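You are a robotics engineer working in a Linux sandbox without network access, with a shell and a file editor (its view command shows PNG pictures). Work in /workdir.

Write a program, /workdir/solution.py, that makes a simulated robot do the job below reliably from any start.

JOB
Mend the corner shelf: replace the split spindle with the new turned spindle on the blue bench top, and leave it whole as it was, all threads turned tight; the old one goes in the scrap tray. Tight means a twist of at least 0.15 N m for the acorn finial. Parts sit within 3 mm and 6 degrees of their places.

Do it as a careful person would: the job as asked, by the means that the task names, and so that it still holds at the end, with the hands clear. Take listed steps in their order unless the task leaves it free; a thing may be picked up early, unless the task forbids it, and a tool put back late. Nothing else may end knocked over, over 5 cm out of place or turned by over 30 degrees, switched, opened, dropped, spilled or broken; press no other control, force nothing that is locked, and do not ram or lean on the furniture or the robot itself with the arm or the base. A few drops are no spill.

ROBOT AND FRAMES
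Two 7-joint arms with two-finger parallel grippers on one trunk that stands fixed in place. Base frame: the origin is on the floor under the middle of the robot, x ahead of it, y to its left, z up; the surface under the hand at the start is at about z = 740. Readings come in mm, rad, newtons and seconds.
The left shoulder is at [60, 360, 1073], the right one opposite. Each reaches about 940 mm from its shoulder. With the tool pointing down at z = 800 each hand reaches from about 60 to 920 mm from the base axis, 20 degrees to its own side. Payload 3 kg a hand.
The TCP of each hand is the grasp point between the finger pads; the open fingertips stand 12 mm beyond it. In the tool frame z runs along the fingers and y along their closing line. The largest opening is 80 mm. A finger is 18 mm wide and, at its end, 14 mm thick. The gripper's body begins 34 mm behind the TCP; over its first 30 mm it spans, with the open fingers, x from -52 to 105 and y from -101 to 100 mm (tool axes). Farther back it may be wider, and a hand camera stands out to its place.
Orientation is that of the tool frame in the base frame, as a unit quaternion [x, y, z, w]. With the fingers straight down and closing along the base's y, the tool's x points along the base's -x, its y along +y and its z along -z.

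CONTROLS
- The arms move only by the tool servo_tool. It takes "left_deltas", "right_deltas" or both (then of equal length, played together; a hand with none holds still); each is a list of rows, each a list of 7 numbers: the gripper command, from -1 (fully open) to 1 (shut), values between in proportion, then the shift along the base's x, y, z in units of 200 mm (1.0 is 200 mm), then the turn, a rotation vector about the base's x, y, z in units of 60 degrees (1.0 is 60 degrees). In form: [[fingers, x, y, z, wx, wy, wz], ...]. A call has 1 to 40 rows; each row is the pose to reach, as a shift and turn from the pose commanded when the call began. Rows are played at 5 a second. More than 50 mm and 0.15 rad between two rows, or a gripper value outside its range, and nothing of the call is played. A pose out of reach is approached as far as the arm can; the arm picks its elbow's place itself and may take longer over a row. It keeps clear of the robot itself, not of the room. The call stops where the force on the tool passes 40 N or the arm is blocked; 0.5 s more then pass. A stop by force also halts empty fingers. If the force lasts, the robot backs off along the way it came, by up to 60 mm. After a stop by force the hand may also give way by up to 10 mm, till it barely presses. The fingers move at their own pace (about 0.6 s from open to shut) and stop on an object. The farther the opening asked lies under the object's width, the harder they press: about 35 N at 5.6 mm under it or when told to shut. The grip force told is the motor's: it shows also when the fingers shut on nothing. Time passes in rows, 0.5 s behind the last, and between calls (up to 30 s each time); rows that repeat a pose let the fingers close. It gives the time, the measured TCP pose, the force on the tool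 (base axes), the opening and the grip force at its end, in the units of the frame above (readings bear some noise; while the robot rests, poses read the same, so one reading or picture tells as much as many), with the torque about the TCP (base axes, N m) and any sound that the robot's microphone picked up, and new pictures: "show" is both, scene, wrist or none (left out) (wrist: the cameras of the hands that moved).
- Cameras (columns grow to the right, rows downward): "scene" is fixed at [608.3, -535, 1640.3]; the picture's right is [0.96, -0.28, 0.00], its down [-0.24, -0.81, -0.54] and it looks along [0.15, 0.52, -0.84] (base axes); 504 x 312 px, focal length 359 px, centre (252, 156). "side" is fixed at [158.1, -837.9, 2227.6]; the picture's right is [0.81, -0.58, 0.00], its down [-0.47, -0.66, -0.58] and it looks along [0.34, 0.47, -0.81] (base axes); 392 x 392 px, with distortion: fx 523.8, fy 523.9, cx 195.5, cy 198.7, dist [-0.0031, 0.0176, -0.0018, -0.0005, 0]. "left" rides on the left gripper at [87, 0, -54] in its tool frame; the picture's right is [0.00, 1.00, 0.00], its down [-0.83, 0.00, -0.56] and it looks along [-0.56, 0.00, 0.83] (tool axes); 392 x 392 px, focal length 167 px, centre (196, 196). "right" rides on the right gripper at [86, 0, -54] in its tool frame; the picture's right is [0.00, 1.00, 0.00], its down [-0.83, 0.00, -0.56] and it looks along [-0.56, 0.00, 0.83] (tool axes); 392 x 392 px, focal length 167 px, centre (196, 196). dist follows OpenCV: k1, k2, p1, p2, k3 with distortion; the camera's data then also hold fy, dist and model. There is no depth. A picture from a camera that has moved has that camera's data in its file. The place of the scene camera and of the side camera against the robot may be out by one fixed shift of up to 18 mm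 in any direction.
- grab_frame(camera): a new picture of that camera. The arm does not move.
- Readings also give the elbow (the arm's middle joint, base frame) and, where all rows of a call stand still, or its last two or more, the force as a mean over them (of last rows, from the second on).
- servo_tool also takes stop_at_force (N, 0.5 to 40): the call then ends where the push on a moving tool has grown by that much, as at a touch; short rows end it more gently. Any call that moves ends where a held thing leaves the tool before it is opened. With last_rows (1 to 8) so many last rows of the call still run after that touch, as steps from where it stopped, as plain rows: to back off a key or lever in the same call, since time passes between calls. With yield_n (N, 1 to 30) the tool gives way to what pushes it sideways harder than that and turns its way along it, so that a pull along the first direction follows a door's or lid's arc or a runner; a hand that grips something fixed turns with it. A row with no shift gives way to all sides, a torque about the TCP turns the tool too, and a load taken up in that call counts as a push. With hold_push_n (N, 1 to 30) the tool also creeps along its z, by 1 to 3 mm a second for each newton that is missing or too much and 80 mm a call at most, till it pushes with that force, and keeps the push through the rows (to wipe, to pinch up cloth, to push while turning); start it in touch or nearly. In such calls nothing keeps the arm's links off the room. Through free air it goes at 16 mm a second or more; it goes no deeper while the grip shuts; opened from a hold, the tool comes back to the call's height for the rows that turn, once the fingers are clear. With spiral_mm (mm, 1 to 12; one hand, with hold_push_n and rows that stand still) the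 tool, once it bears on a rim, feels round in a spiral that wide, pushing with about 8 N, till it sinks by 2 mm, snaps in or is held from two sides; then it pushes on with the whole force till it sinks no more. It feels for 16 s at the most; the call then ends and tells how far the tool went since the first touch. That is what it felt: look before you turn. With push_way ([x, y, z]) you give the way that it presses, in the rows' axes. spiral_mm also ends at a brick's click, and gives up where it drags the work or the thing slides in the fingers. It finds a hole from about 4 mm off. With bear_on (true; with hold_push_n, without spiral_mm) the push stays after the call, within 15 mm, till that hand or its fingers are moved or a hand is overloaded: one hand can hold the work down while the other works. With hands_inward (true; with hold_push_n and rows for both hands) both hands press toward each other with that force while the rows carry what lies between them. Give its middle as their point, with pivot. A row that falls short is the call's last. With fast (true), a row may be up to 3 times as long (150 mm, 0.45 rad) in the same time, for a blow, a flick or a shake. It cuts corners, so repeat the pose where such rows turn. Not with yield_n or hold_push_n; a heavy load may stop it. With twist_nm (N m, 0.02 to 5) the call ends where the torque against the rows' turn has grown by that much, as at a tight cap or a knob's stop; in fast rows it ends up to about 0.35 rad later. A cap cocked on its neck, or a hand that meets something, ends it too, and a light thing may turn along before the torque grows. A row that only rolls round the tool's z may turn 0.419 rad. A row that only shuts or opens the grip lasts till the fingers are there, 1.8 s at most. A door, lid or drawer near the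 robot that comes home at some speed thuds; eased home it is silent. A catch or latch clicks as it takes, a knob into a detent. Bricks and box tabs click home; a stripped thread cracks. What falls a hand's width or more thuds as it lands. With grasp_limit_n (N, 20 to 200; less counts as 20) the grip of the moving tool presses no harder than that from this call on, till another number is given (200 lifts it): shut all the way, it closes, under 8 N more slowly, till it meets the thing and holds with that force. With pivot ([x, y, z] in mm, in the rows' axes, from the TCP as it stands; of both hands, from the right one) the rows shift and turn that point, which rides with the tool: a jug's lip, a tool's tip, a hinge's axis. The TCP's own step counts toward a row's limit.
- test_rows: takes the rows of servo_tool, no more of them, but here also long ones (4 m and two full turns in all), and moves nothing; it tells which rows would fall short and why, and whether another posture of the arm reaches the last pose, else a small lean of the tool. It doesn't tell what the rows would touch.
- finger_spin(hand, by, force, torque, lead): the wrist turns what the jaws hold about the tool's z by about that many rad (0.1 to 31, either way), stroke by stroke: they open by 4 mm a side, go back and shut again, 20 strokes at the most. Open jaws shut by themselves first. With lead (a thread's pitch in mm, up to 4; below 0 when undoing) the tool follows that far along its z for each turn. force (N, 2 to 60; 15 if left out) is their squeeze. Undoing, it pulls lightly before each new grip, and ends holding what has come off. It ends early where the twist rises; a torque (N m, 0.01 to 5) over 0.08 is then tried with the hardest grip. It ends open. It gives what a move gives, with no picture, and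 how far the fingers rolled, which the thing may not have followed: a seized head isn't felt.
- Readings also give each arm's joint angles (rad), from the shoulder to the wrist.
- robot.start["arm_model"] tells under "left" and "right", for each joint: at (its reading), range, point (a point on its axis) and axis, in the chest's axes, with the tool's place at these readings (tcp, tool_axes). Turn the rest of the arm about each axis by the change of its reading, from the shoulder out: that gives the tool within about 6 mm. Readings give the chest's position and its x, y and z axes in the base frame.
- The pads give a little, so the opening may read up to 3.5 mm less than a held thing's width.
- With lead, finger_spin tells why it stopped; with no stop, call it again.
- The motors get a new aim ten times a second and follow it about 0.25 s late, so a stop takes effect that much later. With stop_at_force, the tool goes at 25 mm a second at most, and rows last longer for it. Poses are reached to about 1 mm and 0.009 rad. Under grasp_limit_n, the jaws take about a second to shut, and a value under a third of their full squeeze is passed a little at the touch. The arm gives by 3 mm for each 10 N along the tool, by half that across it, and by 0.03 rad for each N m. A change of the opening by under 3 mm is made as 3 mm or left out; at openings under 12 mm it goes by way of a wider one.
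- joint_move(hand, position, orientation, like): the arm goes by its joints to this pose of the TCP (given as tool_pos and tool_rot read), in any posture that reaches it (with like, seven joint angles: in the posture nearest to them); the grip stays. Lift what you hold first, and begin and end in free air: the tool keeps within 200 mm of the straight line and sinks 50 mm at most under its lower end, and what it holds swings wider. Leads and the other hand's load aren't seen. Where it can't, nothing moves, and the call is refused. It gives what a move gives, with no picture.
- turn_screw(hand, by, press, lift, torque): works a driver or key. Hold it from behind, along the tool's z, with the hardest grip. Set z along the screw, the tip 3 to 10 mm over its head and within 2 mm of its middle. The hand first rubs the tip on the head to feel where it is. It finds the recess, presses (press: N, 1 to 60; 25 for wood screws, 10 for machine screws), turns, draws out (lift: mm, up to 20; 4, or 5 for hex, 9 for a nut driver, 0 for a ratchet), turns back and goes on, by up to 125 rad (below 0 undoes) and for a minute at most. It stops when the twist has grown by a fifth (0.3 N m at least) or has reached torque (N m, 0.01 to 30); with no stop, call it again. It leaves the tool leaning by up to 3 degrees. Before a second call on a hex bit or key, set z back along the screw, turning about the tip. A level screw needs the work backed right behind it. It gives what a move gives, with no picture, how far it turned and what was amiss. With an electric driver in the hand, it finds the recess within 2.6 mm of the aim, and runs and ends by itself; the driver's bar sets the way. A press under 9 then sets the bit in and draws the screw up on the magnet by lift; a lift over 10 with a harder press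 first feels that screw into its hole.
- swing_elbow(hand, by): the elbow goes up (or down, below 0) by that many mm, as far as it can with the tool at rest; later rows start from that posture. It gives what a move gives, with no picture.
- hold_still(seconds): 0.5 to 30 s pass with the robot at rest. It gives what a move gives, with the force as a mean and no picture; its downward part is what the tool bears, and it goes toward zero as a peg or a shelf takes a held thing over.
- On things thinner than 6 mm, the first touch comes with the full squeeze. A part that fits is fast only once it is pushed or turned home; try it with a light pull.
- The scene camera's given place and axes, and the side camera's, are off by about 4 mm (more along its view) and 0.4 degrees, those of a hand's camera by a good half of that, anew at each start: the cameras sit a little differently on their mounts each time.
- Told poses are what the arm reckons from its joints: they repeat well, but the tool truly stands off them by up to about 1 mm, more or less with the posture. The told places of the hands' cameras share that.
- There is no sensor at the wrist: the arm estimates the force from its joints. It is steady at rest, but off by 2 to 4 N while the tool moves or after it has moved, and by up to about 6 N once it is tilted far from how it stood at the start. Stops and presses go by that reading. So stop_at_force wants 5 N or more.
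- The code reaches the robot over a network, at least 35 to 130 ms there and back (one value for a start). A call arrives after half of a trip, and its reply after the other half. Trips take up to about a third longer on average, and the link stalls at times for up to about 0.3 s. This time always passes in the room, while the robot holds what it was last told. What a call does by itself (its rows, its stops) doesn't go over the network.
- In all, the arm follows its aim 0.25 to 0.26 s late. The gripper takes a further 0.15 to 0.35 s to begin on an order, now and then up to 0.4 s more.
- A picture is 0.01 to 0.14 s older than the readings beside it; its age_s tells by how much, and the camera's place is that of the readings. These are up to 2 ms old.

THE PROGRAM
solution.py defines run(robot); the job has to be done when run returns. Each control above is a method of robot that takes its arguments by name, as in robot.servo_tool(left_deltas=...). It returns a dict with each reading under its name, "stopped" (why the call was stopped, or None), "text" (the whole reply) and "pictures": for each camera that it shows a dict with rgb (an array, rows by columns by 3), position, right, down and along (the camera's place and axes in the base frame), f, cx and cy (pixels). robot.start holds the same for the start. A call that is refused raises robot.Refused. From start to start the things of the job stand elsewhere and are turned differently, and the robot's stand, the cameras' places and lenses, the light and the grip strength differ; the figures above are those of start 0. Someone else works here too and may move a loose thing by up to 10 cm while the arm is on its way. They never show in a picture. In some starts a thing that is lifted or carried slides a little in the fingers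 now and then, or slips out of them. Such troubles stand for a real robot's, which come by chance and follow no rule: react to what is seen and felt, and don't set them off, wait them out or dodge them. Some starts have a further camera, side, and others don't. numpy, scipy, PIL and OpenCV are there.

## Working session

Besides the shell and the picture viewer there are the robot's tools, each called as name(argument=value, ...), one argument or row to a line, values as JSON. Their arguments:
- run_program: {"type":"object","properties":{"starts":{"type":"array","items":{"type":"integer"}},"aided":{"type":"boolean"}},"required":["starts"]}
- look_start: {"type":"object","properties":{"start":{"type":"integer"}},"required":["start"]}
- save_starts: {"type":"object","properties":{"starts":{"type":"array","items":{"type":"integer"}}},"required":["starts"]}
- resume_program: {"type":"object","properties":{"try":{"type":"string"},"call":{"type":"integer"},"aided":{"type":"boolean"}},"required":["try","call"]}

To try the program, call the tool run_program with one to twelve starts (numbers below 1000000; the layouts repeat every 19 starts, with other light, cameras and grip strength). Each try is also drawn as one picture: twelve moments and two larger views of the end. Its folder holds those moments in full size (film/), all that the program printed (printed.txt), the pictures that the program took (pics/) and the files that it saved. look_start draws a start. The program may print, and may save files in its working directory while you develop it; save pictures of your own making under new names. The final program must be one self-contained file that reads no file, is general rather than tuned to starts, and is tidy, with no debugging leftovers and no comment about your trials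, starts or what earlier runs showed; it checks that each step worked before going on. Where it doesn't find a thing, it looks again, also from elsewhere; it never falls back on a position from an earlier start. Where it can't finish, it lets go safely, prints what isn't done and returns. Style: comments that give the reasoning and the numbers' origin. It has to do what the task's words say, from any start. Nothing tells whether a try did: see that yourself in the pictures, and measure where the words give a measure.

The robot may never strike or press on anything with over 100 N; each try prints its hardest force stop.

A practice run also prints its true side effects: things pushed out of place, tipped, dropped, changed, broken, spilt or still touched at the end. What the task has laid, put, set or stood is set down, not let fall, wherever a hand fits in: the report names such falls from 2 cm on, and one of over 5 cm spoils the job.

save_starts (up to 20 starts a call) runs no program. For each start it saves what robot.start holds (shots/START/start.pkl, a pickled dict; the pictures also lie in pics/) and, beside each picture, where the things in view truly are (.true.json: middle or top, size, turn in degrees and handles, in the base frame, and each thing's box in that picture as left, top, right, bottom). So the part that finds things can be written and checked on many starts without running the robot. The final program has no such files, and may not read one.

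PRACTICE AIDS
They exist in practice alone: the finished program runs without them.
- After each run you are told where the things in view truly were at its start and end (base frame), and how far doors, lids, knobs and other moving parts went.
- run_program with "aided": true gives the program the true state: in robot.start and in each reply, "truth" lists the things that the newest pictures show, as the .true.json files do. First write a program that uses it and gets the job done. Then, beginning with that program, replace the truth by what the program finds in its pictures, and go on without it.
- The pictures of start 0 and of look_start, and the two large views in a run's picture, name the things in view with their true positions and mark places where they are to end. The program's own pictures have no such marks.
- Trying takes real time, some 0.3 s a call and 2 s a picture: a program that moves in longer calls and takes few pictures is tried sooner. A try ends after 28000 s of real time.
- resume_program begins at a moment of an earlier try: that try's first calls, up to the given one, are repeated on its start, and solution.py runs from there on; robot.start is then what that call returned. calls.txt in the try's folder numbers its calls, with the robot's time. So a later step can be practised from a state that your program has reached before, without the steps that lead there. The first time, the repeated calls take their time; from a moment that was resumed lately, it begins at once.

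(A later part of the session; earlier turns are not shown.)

View /workdir/pics/z13.png

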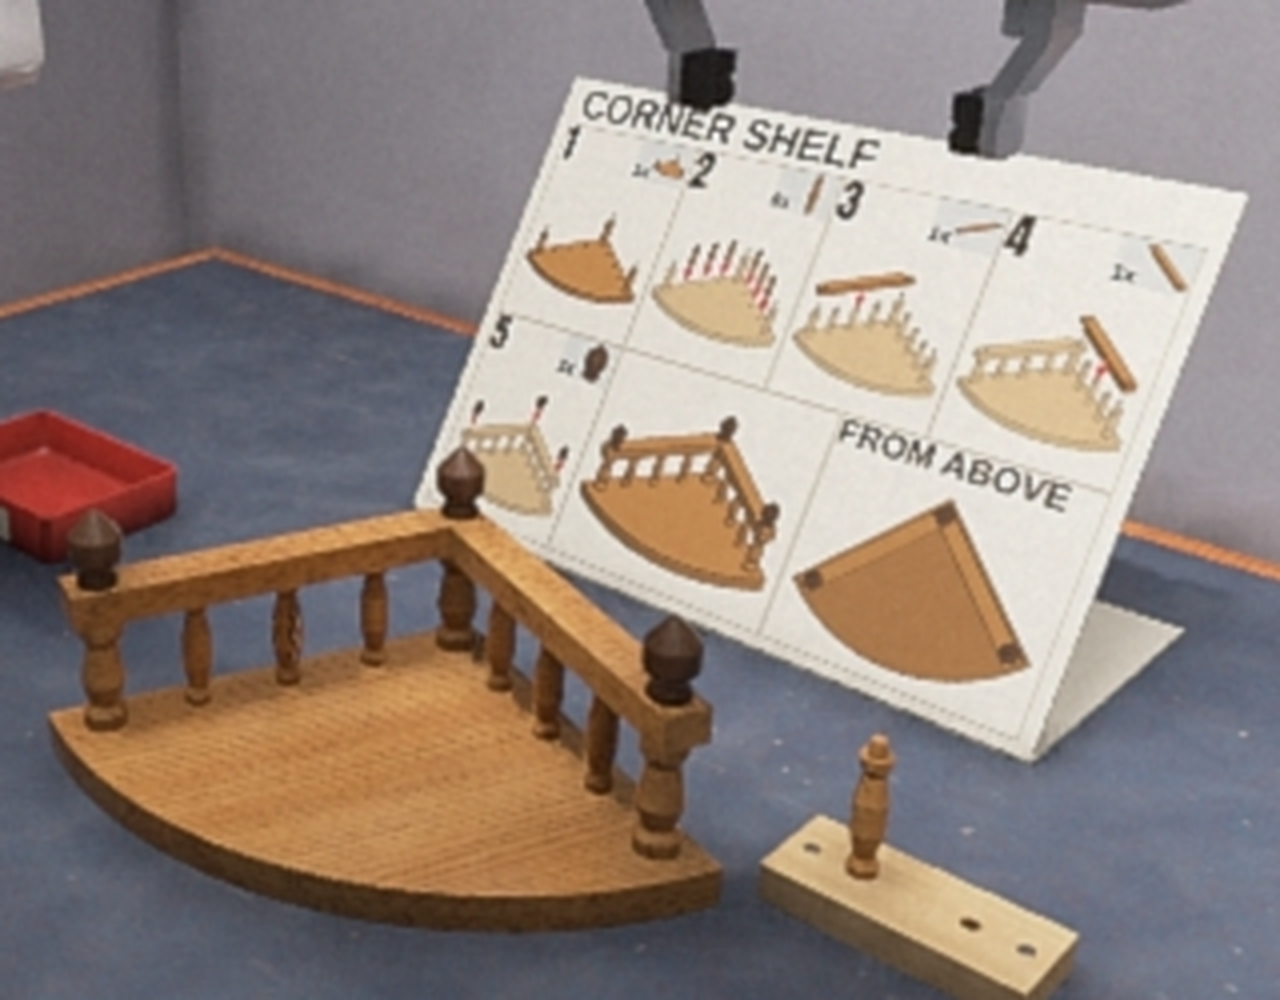

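```bash
cd /workdir && cat > solution.py <<'E'
import numpy as np, os, pickle, time
from scipy.spatial.transform import Rotation as Rot
DOWN=Rot.from_quat([0,1,0,0])
def rz(a): return Rot.from_euler('z',a)
class H:
    def __init__(s,robot,side):
        s.r=robot;s.side=side;s.last=robot.start;s.g=-1
    @property
    def p(s): return np.array(s.last[s.side+'_tool_pos'])
    @property
    def R(s): return Rot.from_quat(s.last[s.side+'_tool_rot'])
    def move(s,p,R=None,step=40,**kw):
        R=s.R if R is None else R
        d=np.array(p)-s.p; w=(R*s.R.inv()).as_rotvec()
        n=int(max(1,np.ceil(np.linalg.norm(d)/step),np.ceil(np.linalg.norm(w)/0.14)))
        rows=[[s.g,*(d*(i+1)/n/200),*(w*(i+1)/n/np.radians(60))] for i in range(n)]
        rows=[[float(x) for x in r] for r in rows]
        s.last=s.r.servo_tool(**{s.side+'_deltas':rows},**kw)
        print('move',np.round(p,1),'err',np.round(s.p-p,2),np.round((s.R*R.inv()).as_rotvec(),4),s.last['stopped'],s.last['clock'])
        return s.last
def run(robot):
    print(os.getcwd(),os.listdir('.'),[a for a in dir(robot) if a[0]!='_'])
    T=robot.start['truth']; print(T)
    if isinstance(T,dict): T=T['things']
    h=H(robot,'right')
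    sh=[t for t in T if t['name'].startswith('galleried')][0]
    c=np.array(sh['centre'])
    shots=[]
    def shot():
        t=time.time()
        r=robot.grab_frame(camera='right'); shots.append((r,h.last)); print(r.keys(),r['text'][:300],time.time()-t)
    h.move([c[0],c[1],1020],DOWN); print(h.last['text']); shot()
    h.move([c[0],c[1],1020],DOWN)
    sp=[t for t in T if t['name'].startswith('split')][0]
    a=np.radians(sh['yaw']-90); u=np.array([np.cos(a),np.sin(a),0])
    q=np.array(sp['centre'])
    h.move(q-u*30+[0,0,120],rz(a)*DOWN); shot()
    h.move(q-u*60+[0,0,70],rz(a)*DOWN); shot()
    h.move(q-u*30+[0,0,120],rz(a)*DOWN)
    for f in [t for t in T if t['name'].startswith('acorn')]:
        h.move(np.array(f['centre'])+[0,0,45],rz(a)*DOWN)
        h.move(np.array(f['centre'])+[0,0,5],rz(a)*DOWN); shot()
        h.move(np.array(f['centre'])+[0,0,45],rz(a)*DOWN)
    n=[t for t in T if t['name'].startswith('turned') and t['centre'][2]<790][0]
    h.move(np.array(n['centre'])+[0,0,120],DOWN); shot()
    h.move(np.array(n['centre'])+[0,0,70],DOWN); shot()
    h.move(np.array(n['centre'])+[0,0,160],DOWN)
    pickle.dump(shots,open('shots.pkl','wb'))
E
```

```text
(no output)
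```

run_program(
  starts=[1],
  aided=true,
)

```text
start 1: the program ran to its end; ended at 24 s after 25 calls; force stops 0; side effects: none; picture: runs/002_start1/film.png
truly, at the start (base frame, mm): galleried corner shelf middle [561.0, -96.0, 793.0], turned 111.0 degrees; turned spindle middle [674.0, -108.0, 790.0], turned 111.0 degrees; turned spindle middle [615.0, -360.0, 789.0], turned -90.0 degrees; turned spindle middle [638.0, -16.0, 790.0], turned 111.0 degrees; turned spindle middle [646.0, -172.0, 790.0], turned 111.0 degrees; turned spindle middle [600.0, -190.0, 790.0], turned 111.0 degrees; turned spindle middle [554.0, -207.0, 790.0], turned 111.0 degrees; lower gallery rail middle [656.0, -60.0, 829.0], turned 111.0 degrees; upper gallery rail middle [598.0, -190.0, 829.0], turned -159.0 degrees; acorn finial middle [692.0, -154.0, 857.0], turned 111.0 degrees; acorn finial middle [620.0, 30.0, 857.0], turned 111.0 degrees; acorn finial middle [508.0, -225.0, 857.0], turned 111.0 degrees; split spindle middle [656.0, -62.0, 790.0], turned 111.0 degrees; scrap tray top [615.0, 230.0, 744.0], turned -90.0 degrees; scrap tray middle [615.0, 230.0, 757.0], turned -90.0 degrees
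truly, at the end (base frame, mm): galleried corner shelf middle [561.0, -96.0, 793.0], turned 111.0 degrees; turned spindle middle [674.0, -108.0, 790.0], turned 111.0 degrees; turned spindle middle [615.0, -360.0, 789.0], turned -90.0 degrees; turned spindle middle [638.0, -16.0, 790.0], turned 111.0 degrees; turned spindle middle [646.0, -172.0, 790.0], turned 111.0 degrees; turned spindle middle [600.0, -190.0, 790.0], turned 111.0 degrees; turned spindle middle [554.0, -207.0, 790.0], turned 111.0 degrees; lower gallery rail middle [656.0, -60.0, 829.0], turned 111.0 degrees; upper gallery rail middle [598.0, -190.0, 829.0], turned -159.0 degrees; acorn finial middle [692.0, -154.0, 857.0], turned 111.0 degrees; acorn finial middle [620.0, 30.0, 857.0], turned 111.0 degrees; acorn finial middle [508.0, -225.0, 857.0], turned 111.0 degrees; split spindle middle [656.0, -62.0, 790.0], turned 111.0 degrees; scrap tray top [615.0, 230.0, 744.0], turned -90.0 degrees; scrap tray middle [615.0, 230.0, 757.0], turned -90.0 degrees; shelf leaflet middle [925.0, -209.0, 873.0], turned -102.0 degrees
, 0.319]
left_elbow: [85.0, 345.9, 1397.9]
right_tool_pos: [561.0, -96.0, 1020.3]
right_tool_rot: [0.001, 1.0, -0.001, -0.001]
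right_ft_force: [-2.4, -0.8, -0.7]
right_wrist_torque: [0.16, -0.35, -0.03]
right_grip_width: 79.9
right_gripper_force: 0.1
right_joint angles: [0.201, 0.113, 0.291, 2.068, -0.04, 0.967, 0.515]
right_elbow: [166.9, -314.1, 1378.2]
right joints allow a turn about the tool's z of: [1.571, -4.189]
chest position: [-0.1, -0.2, 1073.0]
chest axes: [[1.0, 0.0001, 0.0001], [-0.0001, 1.0, 0.0002], [-0.0001, -0.0002, 1.0]]
dict_keys(['stopped', 'text', 'taken', 'truth', 'pictures']) taken 0.8889026641845703
move [ 561.  -96. 1020.] err [0.1 0.  0.2] [ 0.002  0.    -0.002] None 2.8
move [628.  -72.8 910. ] err [-0.19  0.45 -0.6 ] [0.     0.     0.0098] None 4.2
dict_keys(['stopped', 'text', 'taken', 'truth', 'pictures']) taken 0.8293836116790771
move [600.  -83.5 860. ] err [ 0.11 -0.3  -0.1 ] [ 0.0004 -0.002  -0.0023] None 5.4
dict_keys(['stopped', 'text', 'taken', 'truth', 'pictures']) taken 0.8917014598846436
move [628.  -72.8 910. ] err [ 0.01 -0.35 -0.3 ] [ 0.      0.     -0.0023] None 6.6
move [ 692. -154.  902.] err [0.3 0.3 0.2] [ 0.002   0.0004 -0.0004] None 7.8
move [ 692. -154.  862.] err [0.1 0.2 0. ] [ 0.0004 -0.002  -0.0023] None 8.8
dict_keys(['stopped', 'text', 'taken', 'truth', 'pictures']) taken 0.6917922496795654
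move [ 692. -154.  902.] err [-0.7 -0.1 -0.2] [ 0.0004 -0.002  -0.0023] None 10.0
move [620.  30. 902.] err [0.3 0.5 0.6] [-0.0043  0.0012  0.0036] None 11.6
move [620.  30. 862.] err [-0.1  0.1 -0.1] [-0.0023  0.0016  0.0055] None 12.7
dict_keys(['stopped', 'text', 'taken', 'truth', 'pictures']) taken 0.6113660335540771
move [620.  30. 902.] err [ 0.  -0.6  0.2] [-0.0023  0.0016 -0.0047] None 13.8
move [ 508. -225.  902.] err [ 0.8  0.8 -0.4] [ 0.0011 -0.0059 -0.0027] None 16.6
move [ 508. -225.  862.] err [ 0.1 -1.   0.3] [ 0.0075  0.0034 -0.0047] None 18.2
dict_keys(['stopped', 'text', 'taken', 'truth', 'pictures']) taken 0.7975680828094482
move [ 508. -225.  902.] err [-0.9  0.5 -0.1] [-0.0039 -0.0007  0.0055] None 19.1
move [ 615. -360.  909.] err [ 0.7 -1.2 -0.6] [ 0.008  0.002 -0.002] None 21.0
dict_keys(['stopped', 'text', 'taken', 'truth', 'pictures']) taken 0.7962436676025391
move [ 615. -360.  859.] err [-0.5  1.5  1.1] [-0.006 -0.002  0.   ] None 22.2
dict_keys(['stopped', 'text', 'taken', 'truth', 'pictures']) taken 0.5178537368774414
move [ 615. -360.  949.] err [-0.3 -0.9 -0.7] [0. 0. 0.] None 23.6
```

```bash
cd /workdir; ls -R runs/002_start1; head -c 1500 runs/002_start1/printed.txt; echo; head -5 runs/002_start1/calls.txt | cut -c1-300; cat > mont.py <<'E'
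import sys
from PIL import Image,ImageDraw
def mont(files,out,scale=2,cols=2):
    ims=[Image.open(f).convert('RGB') for f in files]
    w=max(i.width for i in ims);h=max(i.height for i in ims)
    w=int(w*scale);h=int(h*scale)
    W=Image.new('RGB',(w*cols,h*((len(ims)+cols-1)//cols)))
    for k,(i,f) in enumerate(zip(ims,files)):
        j=i.resize((int(i.width*scale),int(i.height*scale)),Image.LANCZOS)
        ImageDraw.Draw(j).text((3,3),f.split('/')[-1],fill=(255,255,0))
        W.paste(j,((k%cols)*w,(k//cols)*h))
    W.save(out)
if __name__=='__main__':
    mont(sys.argv[4:],sys.argv[1],float(sys.argv[2]),int(sys.argv[3]))
E
python3 mont.py pics/m1.png 1.3 4 runs/002_start1/pics/0*right.png
```

```text
runs/002_start1:
calls.txt
film
film.png
pics
printed.txt
shots.pkl
solution.py

runs/002_start1/film:
00_0s.png
01_0s.png
02_5s.png
03_5s.png
04_12s.png
05_12s.png
06_18s.png
07_18s.png
08_24s.png
09_24s.png
10_24s.png
11_24s.png

runs/002_start1/pics:
000_left.json
000_left.png
000_right.json
000_right.png
000_scene.json
000_scene.png
000_side.json
000_side.png
002_right.json
002_right.png
005_right.json
005_right.png
008_right.json
008_right.png
012_right.json
012_right.png
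017_right.json
017_right.png
022_right.json
022_right.png
025_right.json
025_right.png
027_right.json
027_right.png
/workdir/runs/002_start1 ['.link', 'solution.py', 'printed.txt', 'pics'] ['Refused', 'start']
[{'name': 'galleried corner shelf', 'centre': [561.0, -96.0, 793.0], 'size': [238.0, 238.0, 105.0], 'yaw': 111.0, 'tilt': 0, 'foot_top_z': [740.0, 845.0]}, {'name': 'turned spindle', 'centre': [674.0, -108.0, 790.0], 'size': [15.0, 15.0, 76.0], 'yaw': 111.0, 'tilt': 0, 'foot_top_z': [752.0, 828.0]}, {'name': 'turned spindle', 'centre': [615.0, -360.0, 789.0], 'size': [15.0, 15.0, 76.0], 'yaw': -90.0, 'tilt': 0, 'foot_top_z': [751.0, 827.0]}, {'name': 'turned spindle', 'centre': [638.0, -16.0, 790.0], 'size': [15.0, 15.0, 76.0], 'yaw': 111.0, 'tilt': 0, 'foot_top_z': [752.0, 828.0]}, {'name': 'turned spindle', 'centre': [646.0, -172.0, 790.0], 'size': [15.0, 15.0, 76.0], 'yaw': 111.0, 'tilt': 0, 'foot_top_z': [752.0, 828.0]}, {'name': 'turned spindle', 'centre': [600.0, -190.0, 790.0], 'size': [15.0, 15.0, 76.0], 'yaw': 111.0, 'tilt': 0, 'foot_top_z': [752.0, 828.0]}, {'name': 'turned spindle', 'centre': [554.0, -207.0, 790.0], 'size': [15.0, 15.0, 76.0], 'yaw': 111.0, 'tilt': 0, 'foot_top_z': [752.0, 828.0]}, {'name': 'lower gallery rail', 'centre': [656.0, -60.0, 829.0], 'size': [225.0, 24.0, 18.0], 'yaw': 111.0, 'tilt': 0, 'foot_top_z': [820.0, 838.0]}, {'name': 'upper gallery rail', 'centre': [598.0, -190.0, 829.0], 'size': [225.0, 24.0, 18.0], 'yaw': -159.0, 'tilt': 0, 'foot_top_z': [820.0, 838.0]}, {'name': 'acorn finial', 'centre': [692.0, -154.0, 857.0], 'size': [26.0, 26.0, 3
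1 1.8 s servo_tool
2 1.9 s grab_frame
3 2.8 s servo_tool
4 4.2 s servo_tool
5 4.4 s grab_frame
```

View /workdir/pics/m1.png

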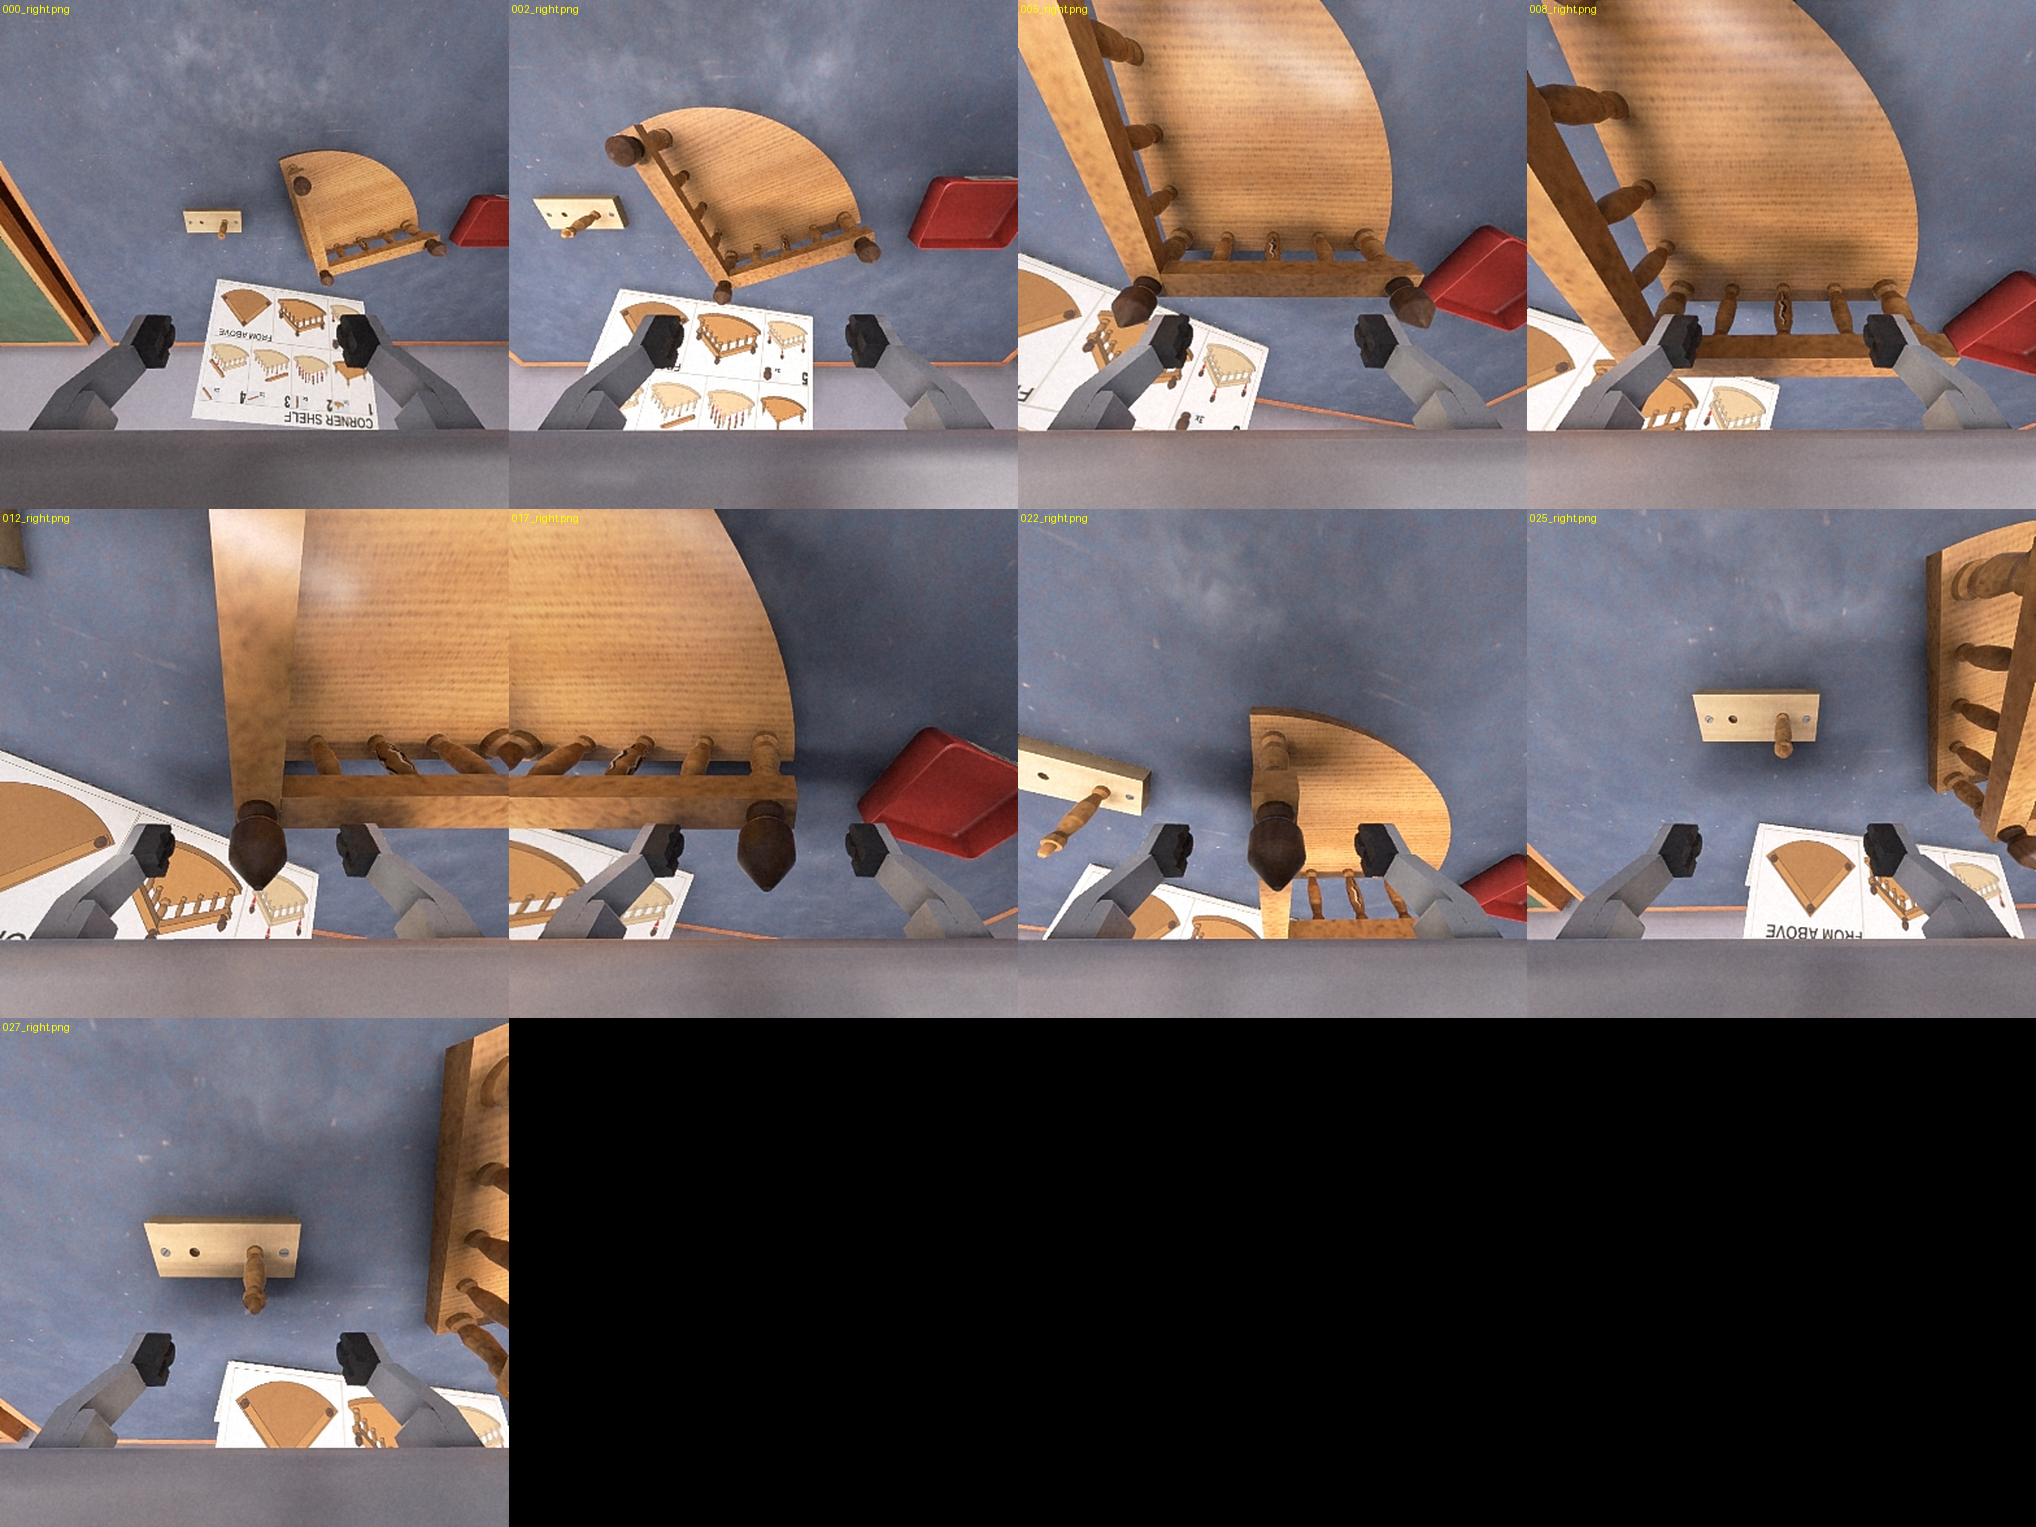

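```bash
cd /workdir && cat > vt.py <<'E'
import numpy as np, cv2, json
from PIL import Image
def load(path):
    c=json.load(open(path.replace('.png','.json')))
    c={k:(np.array(v) if isinstance(v,list) else v) for k,v in c.items()}
    c['rgb']=np.array(Image.open(path).convert('RGB')); return c
def proj(c,P):
    P=np.asarray(P,float)-c['position']
    z=P@c['along']
    return np.stack([c['cx']+c['f']*(P@c['right'])/z,c['cy']+c.get('fy',c['f'])*(P@c['down'])/z],-1)
def rect(c,o,u,v,ur,vr,s=10,grid=5,lab=10):
    "picture on plane o+a*u+b*v"
    a=np.arange(ur[0],ur[1],1/s);b=np.arange(vr[1],vr[0],-1/s)
    A,B=np.meshgrid(a,b)
    p=proj(c,np.array(o)+A[...,None]*u+B[...,None]*v).astype(np.float32)-0.5
    im=cv2.remap(c['rgb'],p[...,0],p[...,1],cv2.INTER_CUBIC)
    im=(255*(im/255.)**0.7).astype(np.uint8)
    for x in range(int(np.ceil(ur[0]/grid))*grid,int(ur[1]),grid):
        for y in range(int(np.ceil(vr[0]/grid))*grid,int(vr[1]),grid):
            cv2.circle(im,(int((x-ur[0])*s),int((vr[1]-y)*s)),1,(0,255,0),-1)
        if x%lab==0: cv2.putText(im,str(x),(int((x-ur[0])*s)-5,12),0,0.4,(255,255,0))
    for y in range(int(np.ceil(vr[0]/lab))*lab,int(vr[1]),lab):
        cv2.putText(im,str(y),(0,int((vr[1]-y)*s)+4),0,0.4,(255,255,0))
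    return im
def side(c,xy,ur,vr,**k):
    d=np.array([*xy,0])-c['position'];d[2]=0;d/=np.linalg.norm(d)
    return rect(c,[*xy,0],np.array([d[1],-d[0],0]),np.array([0,0,1.]),ur,vr,**k)
def save(ims,f):
    h=max(i.shape[0] for i in ims)
    Image.fromarray(np.hstack([np.pad(i,((0,h-i.shape[0]),(0,4),(0,0))) for i in ims])).save(f)
E
python3 -c "
from vt import *
d='runs/002_start1/pics/'
save([side(load(d+'022_right.png'),[508,-225],(-25,25),(800,890)),side(load(d+'022_right.png'),[615,-360],(-20,20),(745,835)),side(load(d+'008_right.png'),[656,-62],(-20,20),(745,835)),side(load(d+'027_right.png'),[615,-360],(-20,20),(745,835))],'pics/m2.png')
"
```

```text
(no output)
```

View /workdir/pics/m2.png

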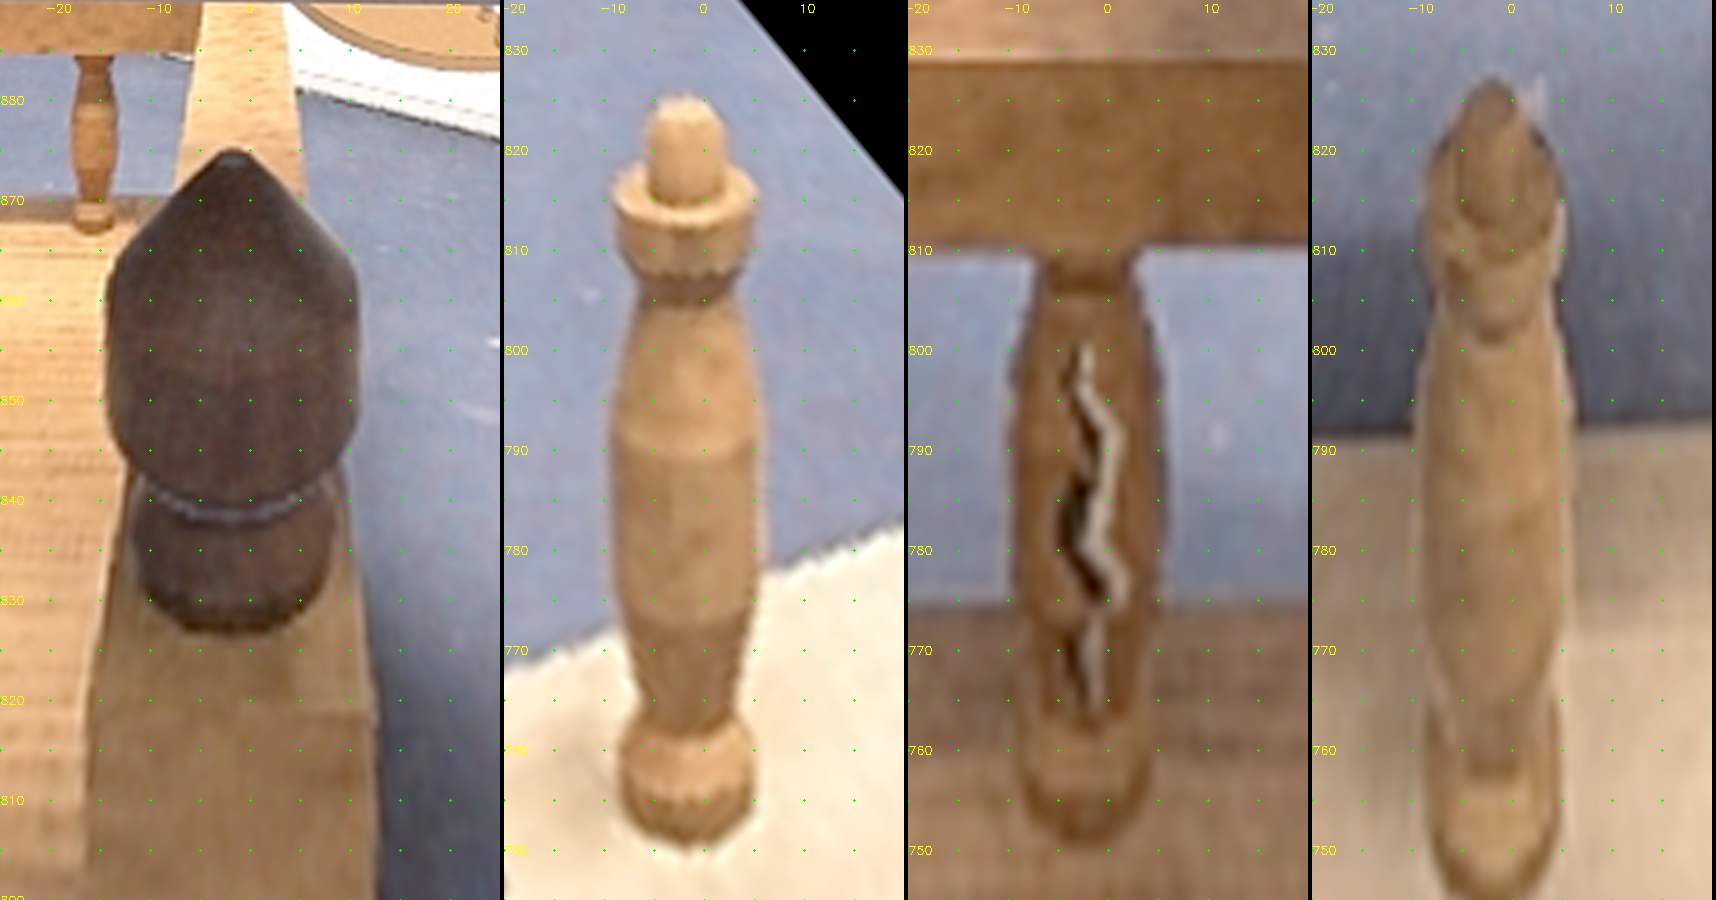

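```bash
cd /workdir && cat > dev.py <<'E'
import numpy as np, os, pickle, time
from scipy.spatial.transform import Rotation as Rot
np.set_printoptions(precision=2,suppress=True,linewidth=200)
DOWN=Rot.from_quat([0,1,0,0])
def rz(a): return Rot.from_euler('z',a)
def down(a): return rz(a)*DOWN
STD=('clock','left_','right_','chest','right joints','left joints')
def extra(r): return ' | '.join(l for l in r['text'].split('\n') if not l.startswith(STD))
class H:
    def __init__(s,robot,side):
        s.r=robot;s.side=side;s.last=robot.start
        if side+'_tool_pos' not in s.last: s.last=robot.hold_still(seconds=0.5)
        s.g=1 if s.last[side+'_gripper_force']>3 else 1-s.w/40
        s.sync()
    def sync(s): s.cp=s.p; s.cR=s.R
    @property
    def p(s): return np.array(s.last[s.side+'_tool_pos'])
    @property
    def w(s): return s.last[s.side+'_grip_width']
    @property
    def R(s): return Rot.from_quat(s.last[s.side+'_tool_rot'])
    @property
    def yaw(s): return (s.R*DOWN.inv()).as_euler('zyx')[0]
    def rep(s,tag):
        L=s.last
        print(f"{L['clock']:.1f} {tag} p",s.p,'e',s.p-s.cp,1000*(s.R*s.cR.inv()).as_rotvec().round(4),'yaw %.1f'%np.degrees(s.yaw),'F',L[s.side+'_ft_force'],'T',L[s.side+'_wrist_torque'],'w',s.w,L[s.side+'_gripper_force'],L['stopped'] or '',extra(L))
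    def move(s,p=None,R=None,step=40,hold=0,w=None,rstep=0.14,tag='move',**kw):
        R=s.cR if R is None else R
        p=s.cp if p is None else np.array(p,float)
        if w is not None: s.g=float(np.clip(1-w/40,-1,1))
        d=p-s.cp; w=(R*s.cR.inv()).as_rotvec()
        n=int(max(1,np.ceil(np.linalg.norm(d)/step),np.ceil(np.linalg.norm(w)/rstep)))
        rows=[[s.g,*(d*(i+1)/n/200),*(w*(i+1)/n/np.radians(60))] for i in range(n)]
        rows=[[float(x) for x in r] for r in rows]; rows+=[rows[-1]]*hold
        s.last=s.r.servo_tool(**{s.side+'_deltas':rows},**kw)
        s.cp=p;s.cR=R
        s.rep(tag)
        if s.last['stopped'] or 'hold_push_n' in kw or 'yield_n' in kw: s.sync()
        return s.last
    def by(s,d,**k): return s.move(s.cp+np.array(d),**k)
    def call(s,name,**kw):
        s.last=getattr(s.r,name)(**kw); s.rep(name)
        if name!='hold_still': s.sync()
        return s.last
    def shot(s,cam=None):
        r=s.r.grab_frame(camera=cam or s.side); return r
def things(r,name): return [t for t in r['truth'] if t['name'].startswith(name)]
def show(r,*names):
    for n in names:
        for t in things(r,n): print('      ',t['name'],t.get('centre'),t['yaw'],t.get('tilt'),t.get('foot_top_z'),{k:v for k,v in t.items() if k not in('name','centre','yaw','tilt','foot_top_z','size','box')} or '')
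E
cat > solution.py <<'E'
import sys; sys.path.insert(0,'/workdir')
from dev import *
def run(robot):
    h=H(robot,'right')
    f=np.array([508,-225,857.])
    h.move(f+[0,0,50],down(0),w=50,hold=2)
    h.move(f+[0,0,1],hold=2)
    h.move(w=0,grasp_limit_n=20)
    h.call('hold_still',seconds=0.5)
    show(h.shot(),'acorn','gall')
    for i in range(3):
        h.call('finger_spin',hand='right',by=-3.14,force=40,lead=-1.5)
        show(h.shot(),'acorn','gall')
    h.call('finger_spin',hand='right',by=-31,force=20,lead=-1.5)
    show(h.shot(),'acorn','gall')
    h.g=1
    h.by([0,0,20],step=5,stop_at_force=8)
    show(h.shot(),'acorn','gall')
E
```

```text
(no output)
```

run_program(
  starts=[1],
  aided=true,
)

```text
start 1: the program ran to its end; ended at 142 s after 15 calls; force stops 0; side effects: gallery finial3 is still touched; picture: runs/003_start1/film.png
truly, at the start (base frame, mm): galleried corner shelf middle [561.0, -96.0, 793.0], turned 111.0 degrees; turned spindle middle [674.0, -108.0, 790.0], turned 111.0 degrees; turned spindle middle [615.0, -360.0, 789.0], turned -90.0 degrees; turned spindle middle [638.0, -16.0, 790.0], turned 111.0 degrees; turned spindle middle [646.0, -172.0, 790.0], turned 111.0 degrees; turned spindle middle [600.0, -190.0, 790.0], turned 111.0 degrees; turned spindle middle [554.0, -207.0, 790.0], turned 111.0 degrees; lower gallery rail middle [656.0, -60.0, 829.0], turned 111.0 degrees; upper gallery rail middle [598.0, -190.0, 829.0], turned -159.0 degrees; acorn finial middle [692.0, -154.0, 857.0], turned 111.0 degrees; acorn finial middle [620.0, 30.0, 857.0], turned 111.0 degrees; acorn finial middle [508.0, -225.0, 857.0], turned 111.0 degrees; split spindle middle [656.0, -62.0, 790.0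], turned 111.0 degrees; scrap tray top [615.0, 230.0, 744.0], turned -90.0 degrees; scrap tray middle [615.0, 230.0, 757.0], turned -90.0 degrees
truly, at the end (base frame, mm): galleried corner shelf middle [556.0, -100.0, 796.0], turned 111.0 degrees; turned spindle middle [669.0, -112.0, 790.0], turned 111.0 degrees; turned spindle middle [615.0, -360.0, 789.0], turned -90.0 degrees; turned spindle middle [633.0, -20.0, 790.0], turned 111.0 degrees; turned spindle middle [641.0, -175.0, 792.0], turned 111.0 degrees; turned spindle middle [595.0, -193.0, 793.0], turned 111.0 degrees; turned spindle middle [549.0, -211.0, 794.0], turned 111.0 degrees; lower gallery rail middle [651.0, -63.0, 830.0], turned 111.0 degrees; upper gallery rail middle [595.0, -194.0, 832.0], turned -159.0 degrees; acorn finial middle [689.0, -157.0, 857.0], turned 111.0 degrees; acorn finial middle [617.0, 27.0, 857.0], turned 111.0 degrees; acorn finial middle [505.0, -228.0, 866.0], turned 116.0 degrees; split spindle middle [651.0, -66.0, 790.0], turned 112.0 degrees; scrap tray top [615.0, 230.0, 744.0], turned -90.0 degrees; scrap tray middle [615.0, 230.0, 757.0], turned -90.0 degrees; shelf leaflet middle [925.0, -209.0, 873.0], turned -102.0 degrees
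 -154.0, 857.0] 111.0 0 [838.0, 876.0] 
       acorn finial [621.0, 30.0, 857.0] 111.0 0 [838.0, 876.0] 
       acorn finial [508.0, -225.0, 857.0] 111.0 0 [838.0, 876.0] 
       galleried corner shelf [561.0, -96.0, 793.0] 111.0 0 [740.0, 845.0] 
17.6 finger_spin p [ 509.  -224.2  858.6] e [1.  0.8 0.6] [    0.      3.1 -3141.6] yaw -180.0 F [-1.7, 0.0, -2.0] T [0.05, -0.36, -0.11] w 38.5 0.1  fingers rolled: -3.142 | strokes: 2
       acorn finial [691.0, -154.0, 857.0] 111.0 0 [838.0, 876.0] 
       acorn finial [621.0, 30.0, 857.0] 111.0 0 [838.0, 876.0] 
       acorn finial [508.0, -225.0, 858.0] -69.0 0 [839.0, 877.0] 
       galleried corner shelf [561.0, -96.0, 793.0] 111.0 0 [740.0, 845.0] 
36.4 finger_spin p [ 508.3 -225.2  858.9] e [-0.7 -1.   0.3] [   0.3   -1.  1050. ] yaw -119.8 F [-1.7, -0.2, -0.8] T [0.14, -0.28, -0.09] w 38.2 0.0  fingers rolled: -3.142 | strokes: 2
       acorn finial [692.0, -154.0, 857.0] 111.0 0 [838.0, 876.0] 
       acorn finial [620.0, 30.0, 857.0] 111.0 0 [838.0, 876.0] 
       acorn finial [508.0, -225.0, 858.0] 108.0 0 [839.0, 877.0] 
       galleried corner shelf [561.0, -96.0, 793.0] 111.0 0 [740.0, 845.0] 
65.3 finger_spin p [ 507.5 -225.1  859.1] e [-0.8  0.1  0.2] [-4.7  4.2  1.7] yaw -119.7 F [-0.6, 0.6, -1.4] T [-0.01, -0.25, -0.14] w 38.2 0.0  fingers rolled: -3.142 | strokes: 3
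       acorn finial [690.0, -155.0, 857.0] 111.0 0 [838.0, 876.0] 
       acorn finial [618.0, 28.0, 857.0] 111.0 0 [838.0, 876.0] 
       acorn finial [507.0, -227.0, 859.0] -74.0 0 [840.0, 878.0] 
       galleried corner shelf [559.0, -98.0, 793.0] 111.0 0 [740.0, 845.0] 
139.8 finger_spin p [ 505.5 -228.1  862.6] e [-2.  -3.   3.5] [ -5.9 -12.6 192.6] yaw -108.7 F [0.0, 0.1, -0.6] T [0.01, -0.08, 0.04] w 38.2 0.2  fingers rolled: -15.882 | strokes: 6
       acorn finial [688.0, -156.0, 857.0] 112.0 0 [838.0, 876.0] 
       acorn finial [616.0, 27.0, 857.0] 112.0 0 [838.0, 876.0] 
       acorn finial [505.0, -228.0, 861.0] 116.0 0 [842.0, 880.0] 
       galleried corner shelf [557.0, -99.0, 793.0] 112.0 0 [740.0, 845.0] 
141.3 move p [ 505.7 -228.5  881.7] e [ 0.2 -0.4 -0.9] [ 0.5  2.8 -1.6] yaw -108.8 F [2.4, 0.7, -5.2] T [0.06, -0.07, -0.05] w 23.8 18.7  
       acorn finial [689.0, -157.0, 857.0] 111.0 1 [838.0, 877.0] 
       acorn finial [617.0, 27.0, 857.0] 111.0 1 [838.0, 877.0] 
       acorn finial [505.0, -228.0, 866.0] 116.0 1 [847.0, 886.0] 
       galleried corner shelf [556.0, -100.0, 796.0] 111.0 1 [740.0, 851.0]
```

```bash
cd /workdir && head -c 1200 runs/003_start1/printed.txt; cat > solution.py <<'E'
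import sys; sys.path.insert(0,'/workdir')
from dev import *
def run(robot):
    t0=time.time()
    h=H(robot,'right')
    f=np.array([508,-225,857.])
    h.move(f+[0,0,50],down(0),w=40,hold=2)
    print(h.last['text'])
    a0=3.3
    h.move(R=down(a0/2),rstep=0.41)
    h.move(R=down(a0),rstep=0.41)
    print(h.last['text'])
    h.move(f+[0,0,1],hold=2)
    for i in range(14):
        h.move(w=0,grasp_limit_n=200 if i==0 else 20,tag='shut')
        h.move(h.cp+[0,0,0.5],R=down(a0-3.1),rstep=0.41,tag='turn',hold=2)
        show(h.shot(),'acorn','gall')
        if i>=6:
            h.by([0,0,2.5],hold=2,tag='pull')
            show(h.shot(),'acorn','gall')
            h.by([0,0,-2.5],hold=2,tag='back')
        h.move(w=36,tag='open')
        h.move(R=down(a0),rstep=0.41,tag='ret')
    show(h.shot(),'acorn','gall')
    print(time.time()-t0)
E
```

```text
2.2 move p [ 508.3 -224.4  906.6] e [ 0.3  0.6 -0.4] [0. 0. 0.] yaw 0.0 F [-2.7, -0.4, -0.9] T [0.14, -0.35, -0.1] w 50.0 0.2  
3.7 move p [ 507.7 -224.5  857.8] e [-0.3  0.5 -0.2] [ 0. -2.  0.] yaw 0.0 F [-1.0, -0.7, -1.1] T [0.07, -0.17, -0.2] w 50.0 0.0  
5.7 move p [ 507.6 -224.6  857.9] e [-0.4  0.4 -0.1] [ 0. -2.  0.] yaw 0.0 F [-1.0, -0.8, -1.2] T [-0.01, -0.14, -0.17] w 24.8 19.7  
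6.8 hold_still p [ 507.6 -224.6  857.9] e [-0.4  0.4 -0.1] [ 0. -2.  0.] yaw 0.0 F [-0.5, -0.2, -1.4] T [0.06, -0.13, -0.21] w 24.8 19.6  
       acorn finial [692.0, -154.0, 857.0] 111.0 0 [838.0, 876.0] 
       acorn finial [621.0, 30.0, 857.0] 111.0 0 [838.0, 876.0] 
       acorn finial [508.0, -225.0, 857.0] 111.0 0 [838.0, 876.0] 
       galleried corner shelf [561.0, -96.0, 793.0] 111.0 0 [740.0, 845.0] 
17.6 finger_spin p [ 509.  -224.2  858.6] e [1.  0.8 0.6] [    0.      3.1 -3141.6] yaw -180.0 F [-1.7, 0.0, -2.0] T [0.05, -0.36, -0.11] w 38.5 0.1  fingers rolled: -3.142 | strokes: 2
       acorn finial [691.0, -154.0, 857.0] 111.0 0 [838.0, 876.0] 
       acorn finial [621.0, 30.0, 857.0] 111.0 0 [838.0, 876.0] 
       acorn finial [508.0, -225.0, 858.0] -69.0 0 [839.0, 877.0] 
       g
```

run_program(
  starts=[1],
  aided=true,
)

```text
start 1: the program ran to its end; ended at 145 s after 99 calls; force stops 0; side effects: none; picture: runs/004_start1/film.png
truly, at the start (base frame, mm): galleried corner shelf middle [561.0, -96.0, 793.0], turned 111.0 degrees; turned spindle middle [674.0, -108.0, 790.0], turned 111.0 degrees; turned spindle middle [615.0, -360.0, 789.0], turned -90.0 degrees; turned spindle middle [638.0, -16.0, 790.0], turned 111.0 degrees; turned spindle middle [646.0, -172.0, 790.0], turned 111.0 degrees; turned spindle middle [600.0, -190.0, 790.0], turned 111.0 degrees; turned spindle middle [554.0, -207.0, 790.0], turned 111.0 degrees; lower gallery rail middle [656.0, -60.0, 829.0], turned 111.0 degrees; upper gallery rail middle [598.0, -190.0, 829.0], turned -159.0 degrees; acorn finial middle [692.0, -154.0, 857.0], turned 111.0 degrees; acorn finial middle [620.0, 30.0, 857.0], turned 111.0 degrees; acorn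 finial middle [508.0, -225.0, 857.0], turned 111.0 degrees; split spindle middle [656.0, -62.0, 790.0], turned 111.0 degrees; scrap tray top [615.0, 230.0, 744.0], turned -90.0 degrees; scrap tray middle [615.0, 230.0, 757.0], turned -90.0 degrees
truly, at the end (base frame, mm): galleried corner shelf middle [576.0, -67.0, 793.0], turned 98.0 degrees; turned spindle middle [683.0, -104.0, 790.0], turned 100.0 degrees; turned spindle middle [615.0, -360.0, 789.0], turned -90.0 degrees; turned spindle middle [669.0, -6.0, 790.0], turned 99.0 degrees; turned spindle middle [642.0, -160.0, 790.0], turned 98.0 degrees; turned spindle middle [593.0, -167.0, 790.0], turned 98.0 degrees; turned spindle middle [544.0, -173.0, 790.0], turned 98.0 degrees; lower gallery rail middle [676.0, -53.0, 829.0], turned 98.0 degrees; upper gallery rail middle [591.0, -167.0, 829.0], turned -172.0 degrees; acorn finial middle [690.0, -153.0, 857.0], turned 98.0 degrees; acorn finial middle [663.0, 42.0, 857.0], turned 98.0 degrees; acorn finial middle [495.0, -181.0, 857.0], turned 61.0 degrees; split spindle middle [676.0, -55.0, 790.0], turned 99.0 degrees; scrap tray top [615.0, 230.0, 744.0], turned -90.0 degrees; scrap tray middle [615.0, 230.0, 757.0], turned -90.0 degrees; shelf leaflet middle [925.0, -209.0, 873.0], turned -102.0 degrees
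793.0] 98.0 0 [740.0, 845.0] 
129.5 pull p [ 508.1 -224.9  867.1] e [ 0.1  0.1 -0.4] [-0.2  2.   2.3] yaw 11.6 F [0.3, 0.1, 0.0] T [-0.16, -0.09, -0.04] w 1.1 0.0  
       acorn finial [690.0, -153.0, 857.0] 98.0 0 [838.0, 876.0] 
       acorn finial [663.0, 42.0, 857.0] 98.0 0 [838.0, 876.0] 
       acorn finial [495.0, -181.0, 857.0] 61.0 0 [838.0, 876.0] 
       galleried corner shelf [576.0, -67.0, 793.0] 98.0 0 [740.0, 845.0] 
130.8 back p [ 507.9 -224.9  865.1] e [-0.1  0.1  0.1] [-0.2  2.   2.3] yaw 11.6 F [1.0, 0.8, -0.4] T [-0.15, 0.0, -0.11] w 1.1 0.1  
132.1 open p [ 507.9 -224.8  865.1] e [-0.1  0.2  0.1] [-0.2  2.   2.3] yaw 11.6 F [1.0, 0.7, -0.3] T [-0.13, -0.01, -0.12] w 36.0 0.1  
134.3 ret p [ 508.  -225.   864.8] e [ 0.   0.  -0.2] [-2.2  1.8  7.7] yaw -170.5 F [-0.5, 0.2, -1.3] T [-0.01, -0.21, -0.15] w 36.0 0.1  
136.4 shut p [ 507.9 -224.9  864.8] e [-0.1  0.1 -0.2] [-2.2  1.8  1.7] yaw -170.8 F [-1.2, 0.3, -1.3] T [-0.04, -0.27, -0.13] w 0.0 6.9  
139.0 turn p [ 507.9 -225.2  865.1] e [-0.1 -0.2 -0.4] [-1.8 -2.2 -1.7] yaw 11.4 F [-0.7, -0.3, -1.4] T [0.01, -0.17, 0.07] w 0.0 6.4  
       acorn finial [690.0, -153.0, 857.0] 98.0 0 [838.0, 876.0] 
       acorn finial [663.0, 42.0, 857.0] 98.0 0 [838.0, 876.0] 
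       acorn finial [495.0, -181.0, 857.0] 61.0 0 [838.0, 876.0] 
       galleried corner shelf [576.0, -67.0, 793.0] 98.0 0 [740.0, 845.0] 
140.4 pull p [ 508.  -225.2  868.2] e [ 0.  -0.2  0.2] [-1.8 -2.2 -1.7] yaw 11.4 F [-1.2, -0.3, -1.5] T [0.06, -0.2, 0.03] w 0.0 7.0  
       acorn finial [690.0, -153.0, 857.0] 98.0 0 [838.0, 876.0] 
       acorn finial [663.0, 42.0, 857.0] 98.0 0 [838.0, 876.0] 
       acorn finial [495.0, -181.0, 857.0] 61.0 0 [838.0, 876.0] 
       galleried corner shelf [576.0, -67.0, 793.0] 98.0 0 [740.0, 845.0] 
141.7 back p [ 507.8 -225.4  865.7] e [-0.2 -0.4  0.2] [-1.8 -2.2 -1.7] yaw 11.4 F [-0.2, -0.6, -1.2] T [0.04, -0.18, 0.09] w 0.0 6.9  
143.0 open p [ 507.8 -225.4  865.8] e [-0.2 -0.4  0.3] [-1.8 -2.2 -1.7] yaw 11.4 F [-0.3, -0.6, -1.2] T [0.04, -0.19, 0.09] w 36.0 0.1  
145.2 ret p [ 508.1 -225.4  865.4] e [ 0.1 -0.4 -0.1] [ 0.3 -4.   3.7] yaw -170.7 F [-2.0, -0.4, -1.3] T [0.09, -0.35, -0.11] w 36.0 0.2  
       acorn finial [690.0, -153.0, 857.0] 98.0 0 [838.0, 876.0] 
       acorn finial [663.0, 42.0, 857.0] 98.0 0 [838.0, 876.0] 
       acorn finial [495.0, -181.0, 857.0] 61.0 0 [838.0, 876.0] 
       galleried corner shelf [576.0, -67.0, 793.0] 98.0 0 [740.0, 845.0] 
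187.89059782028198
```

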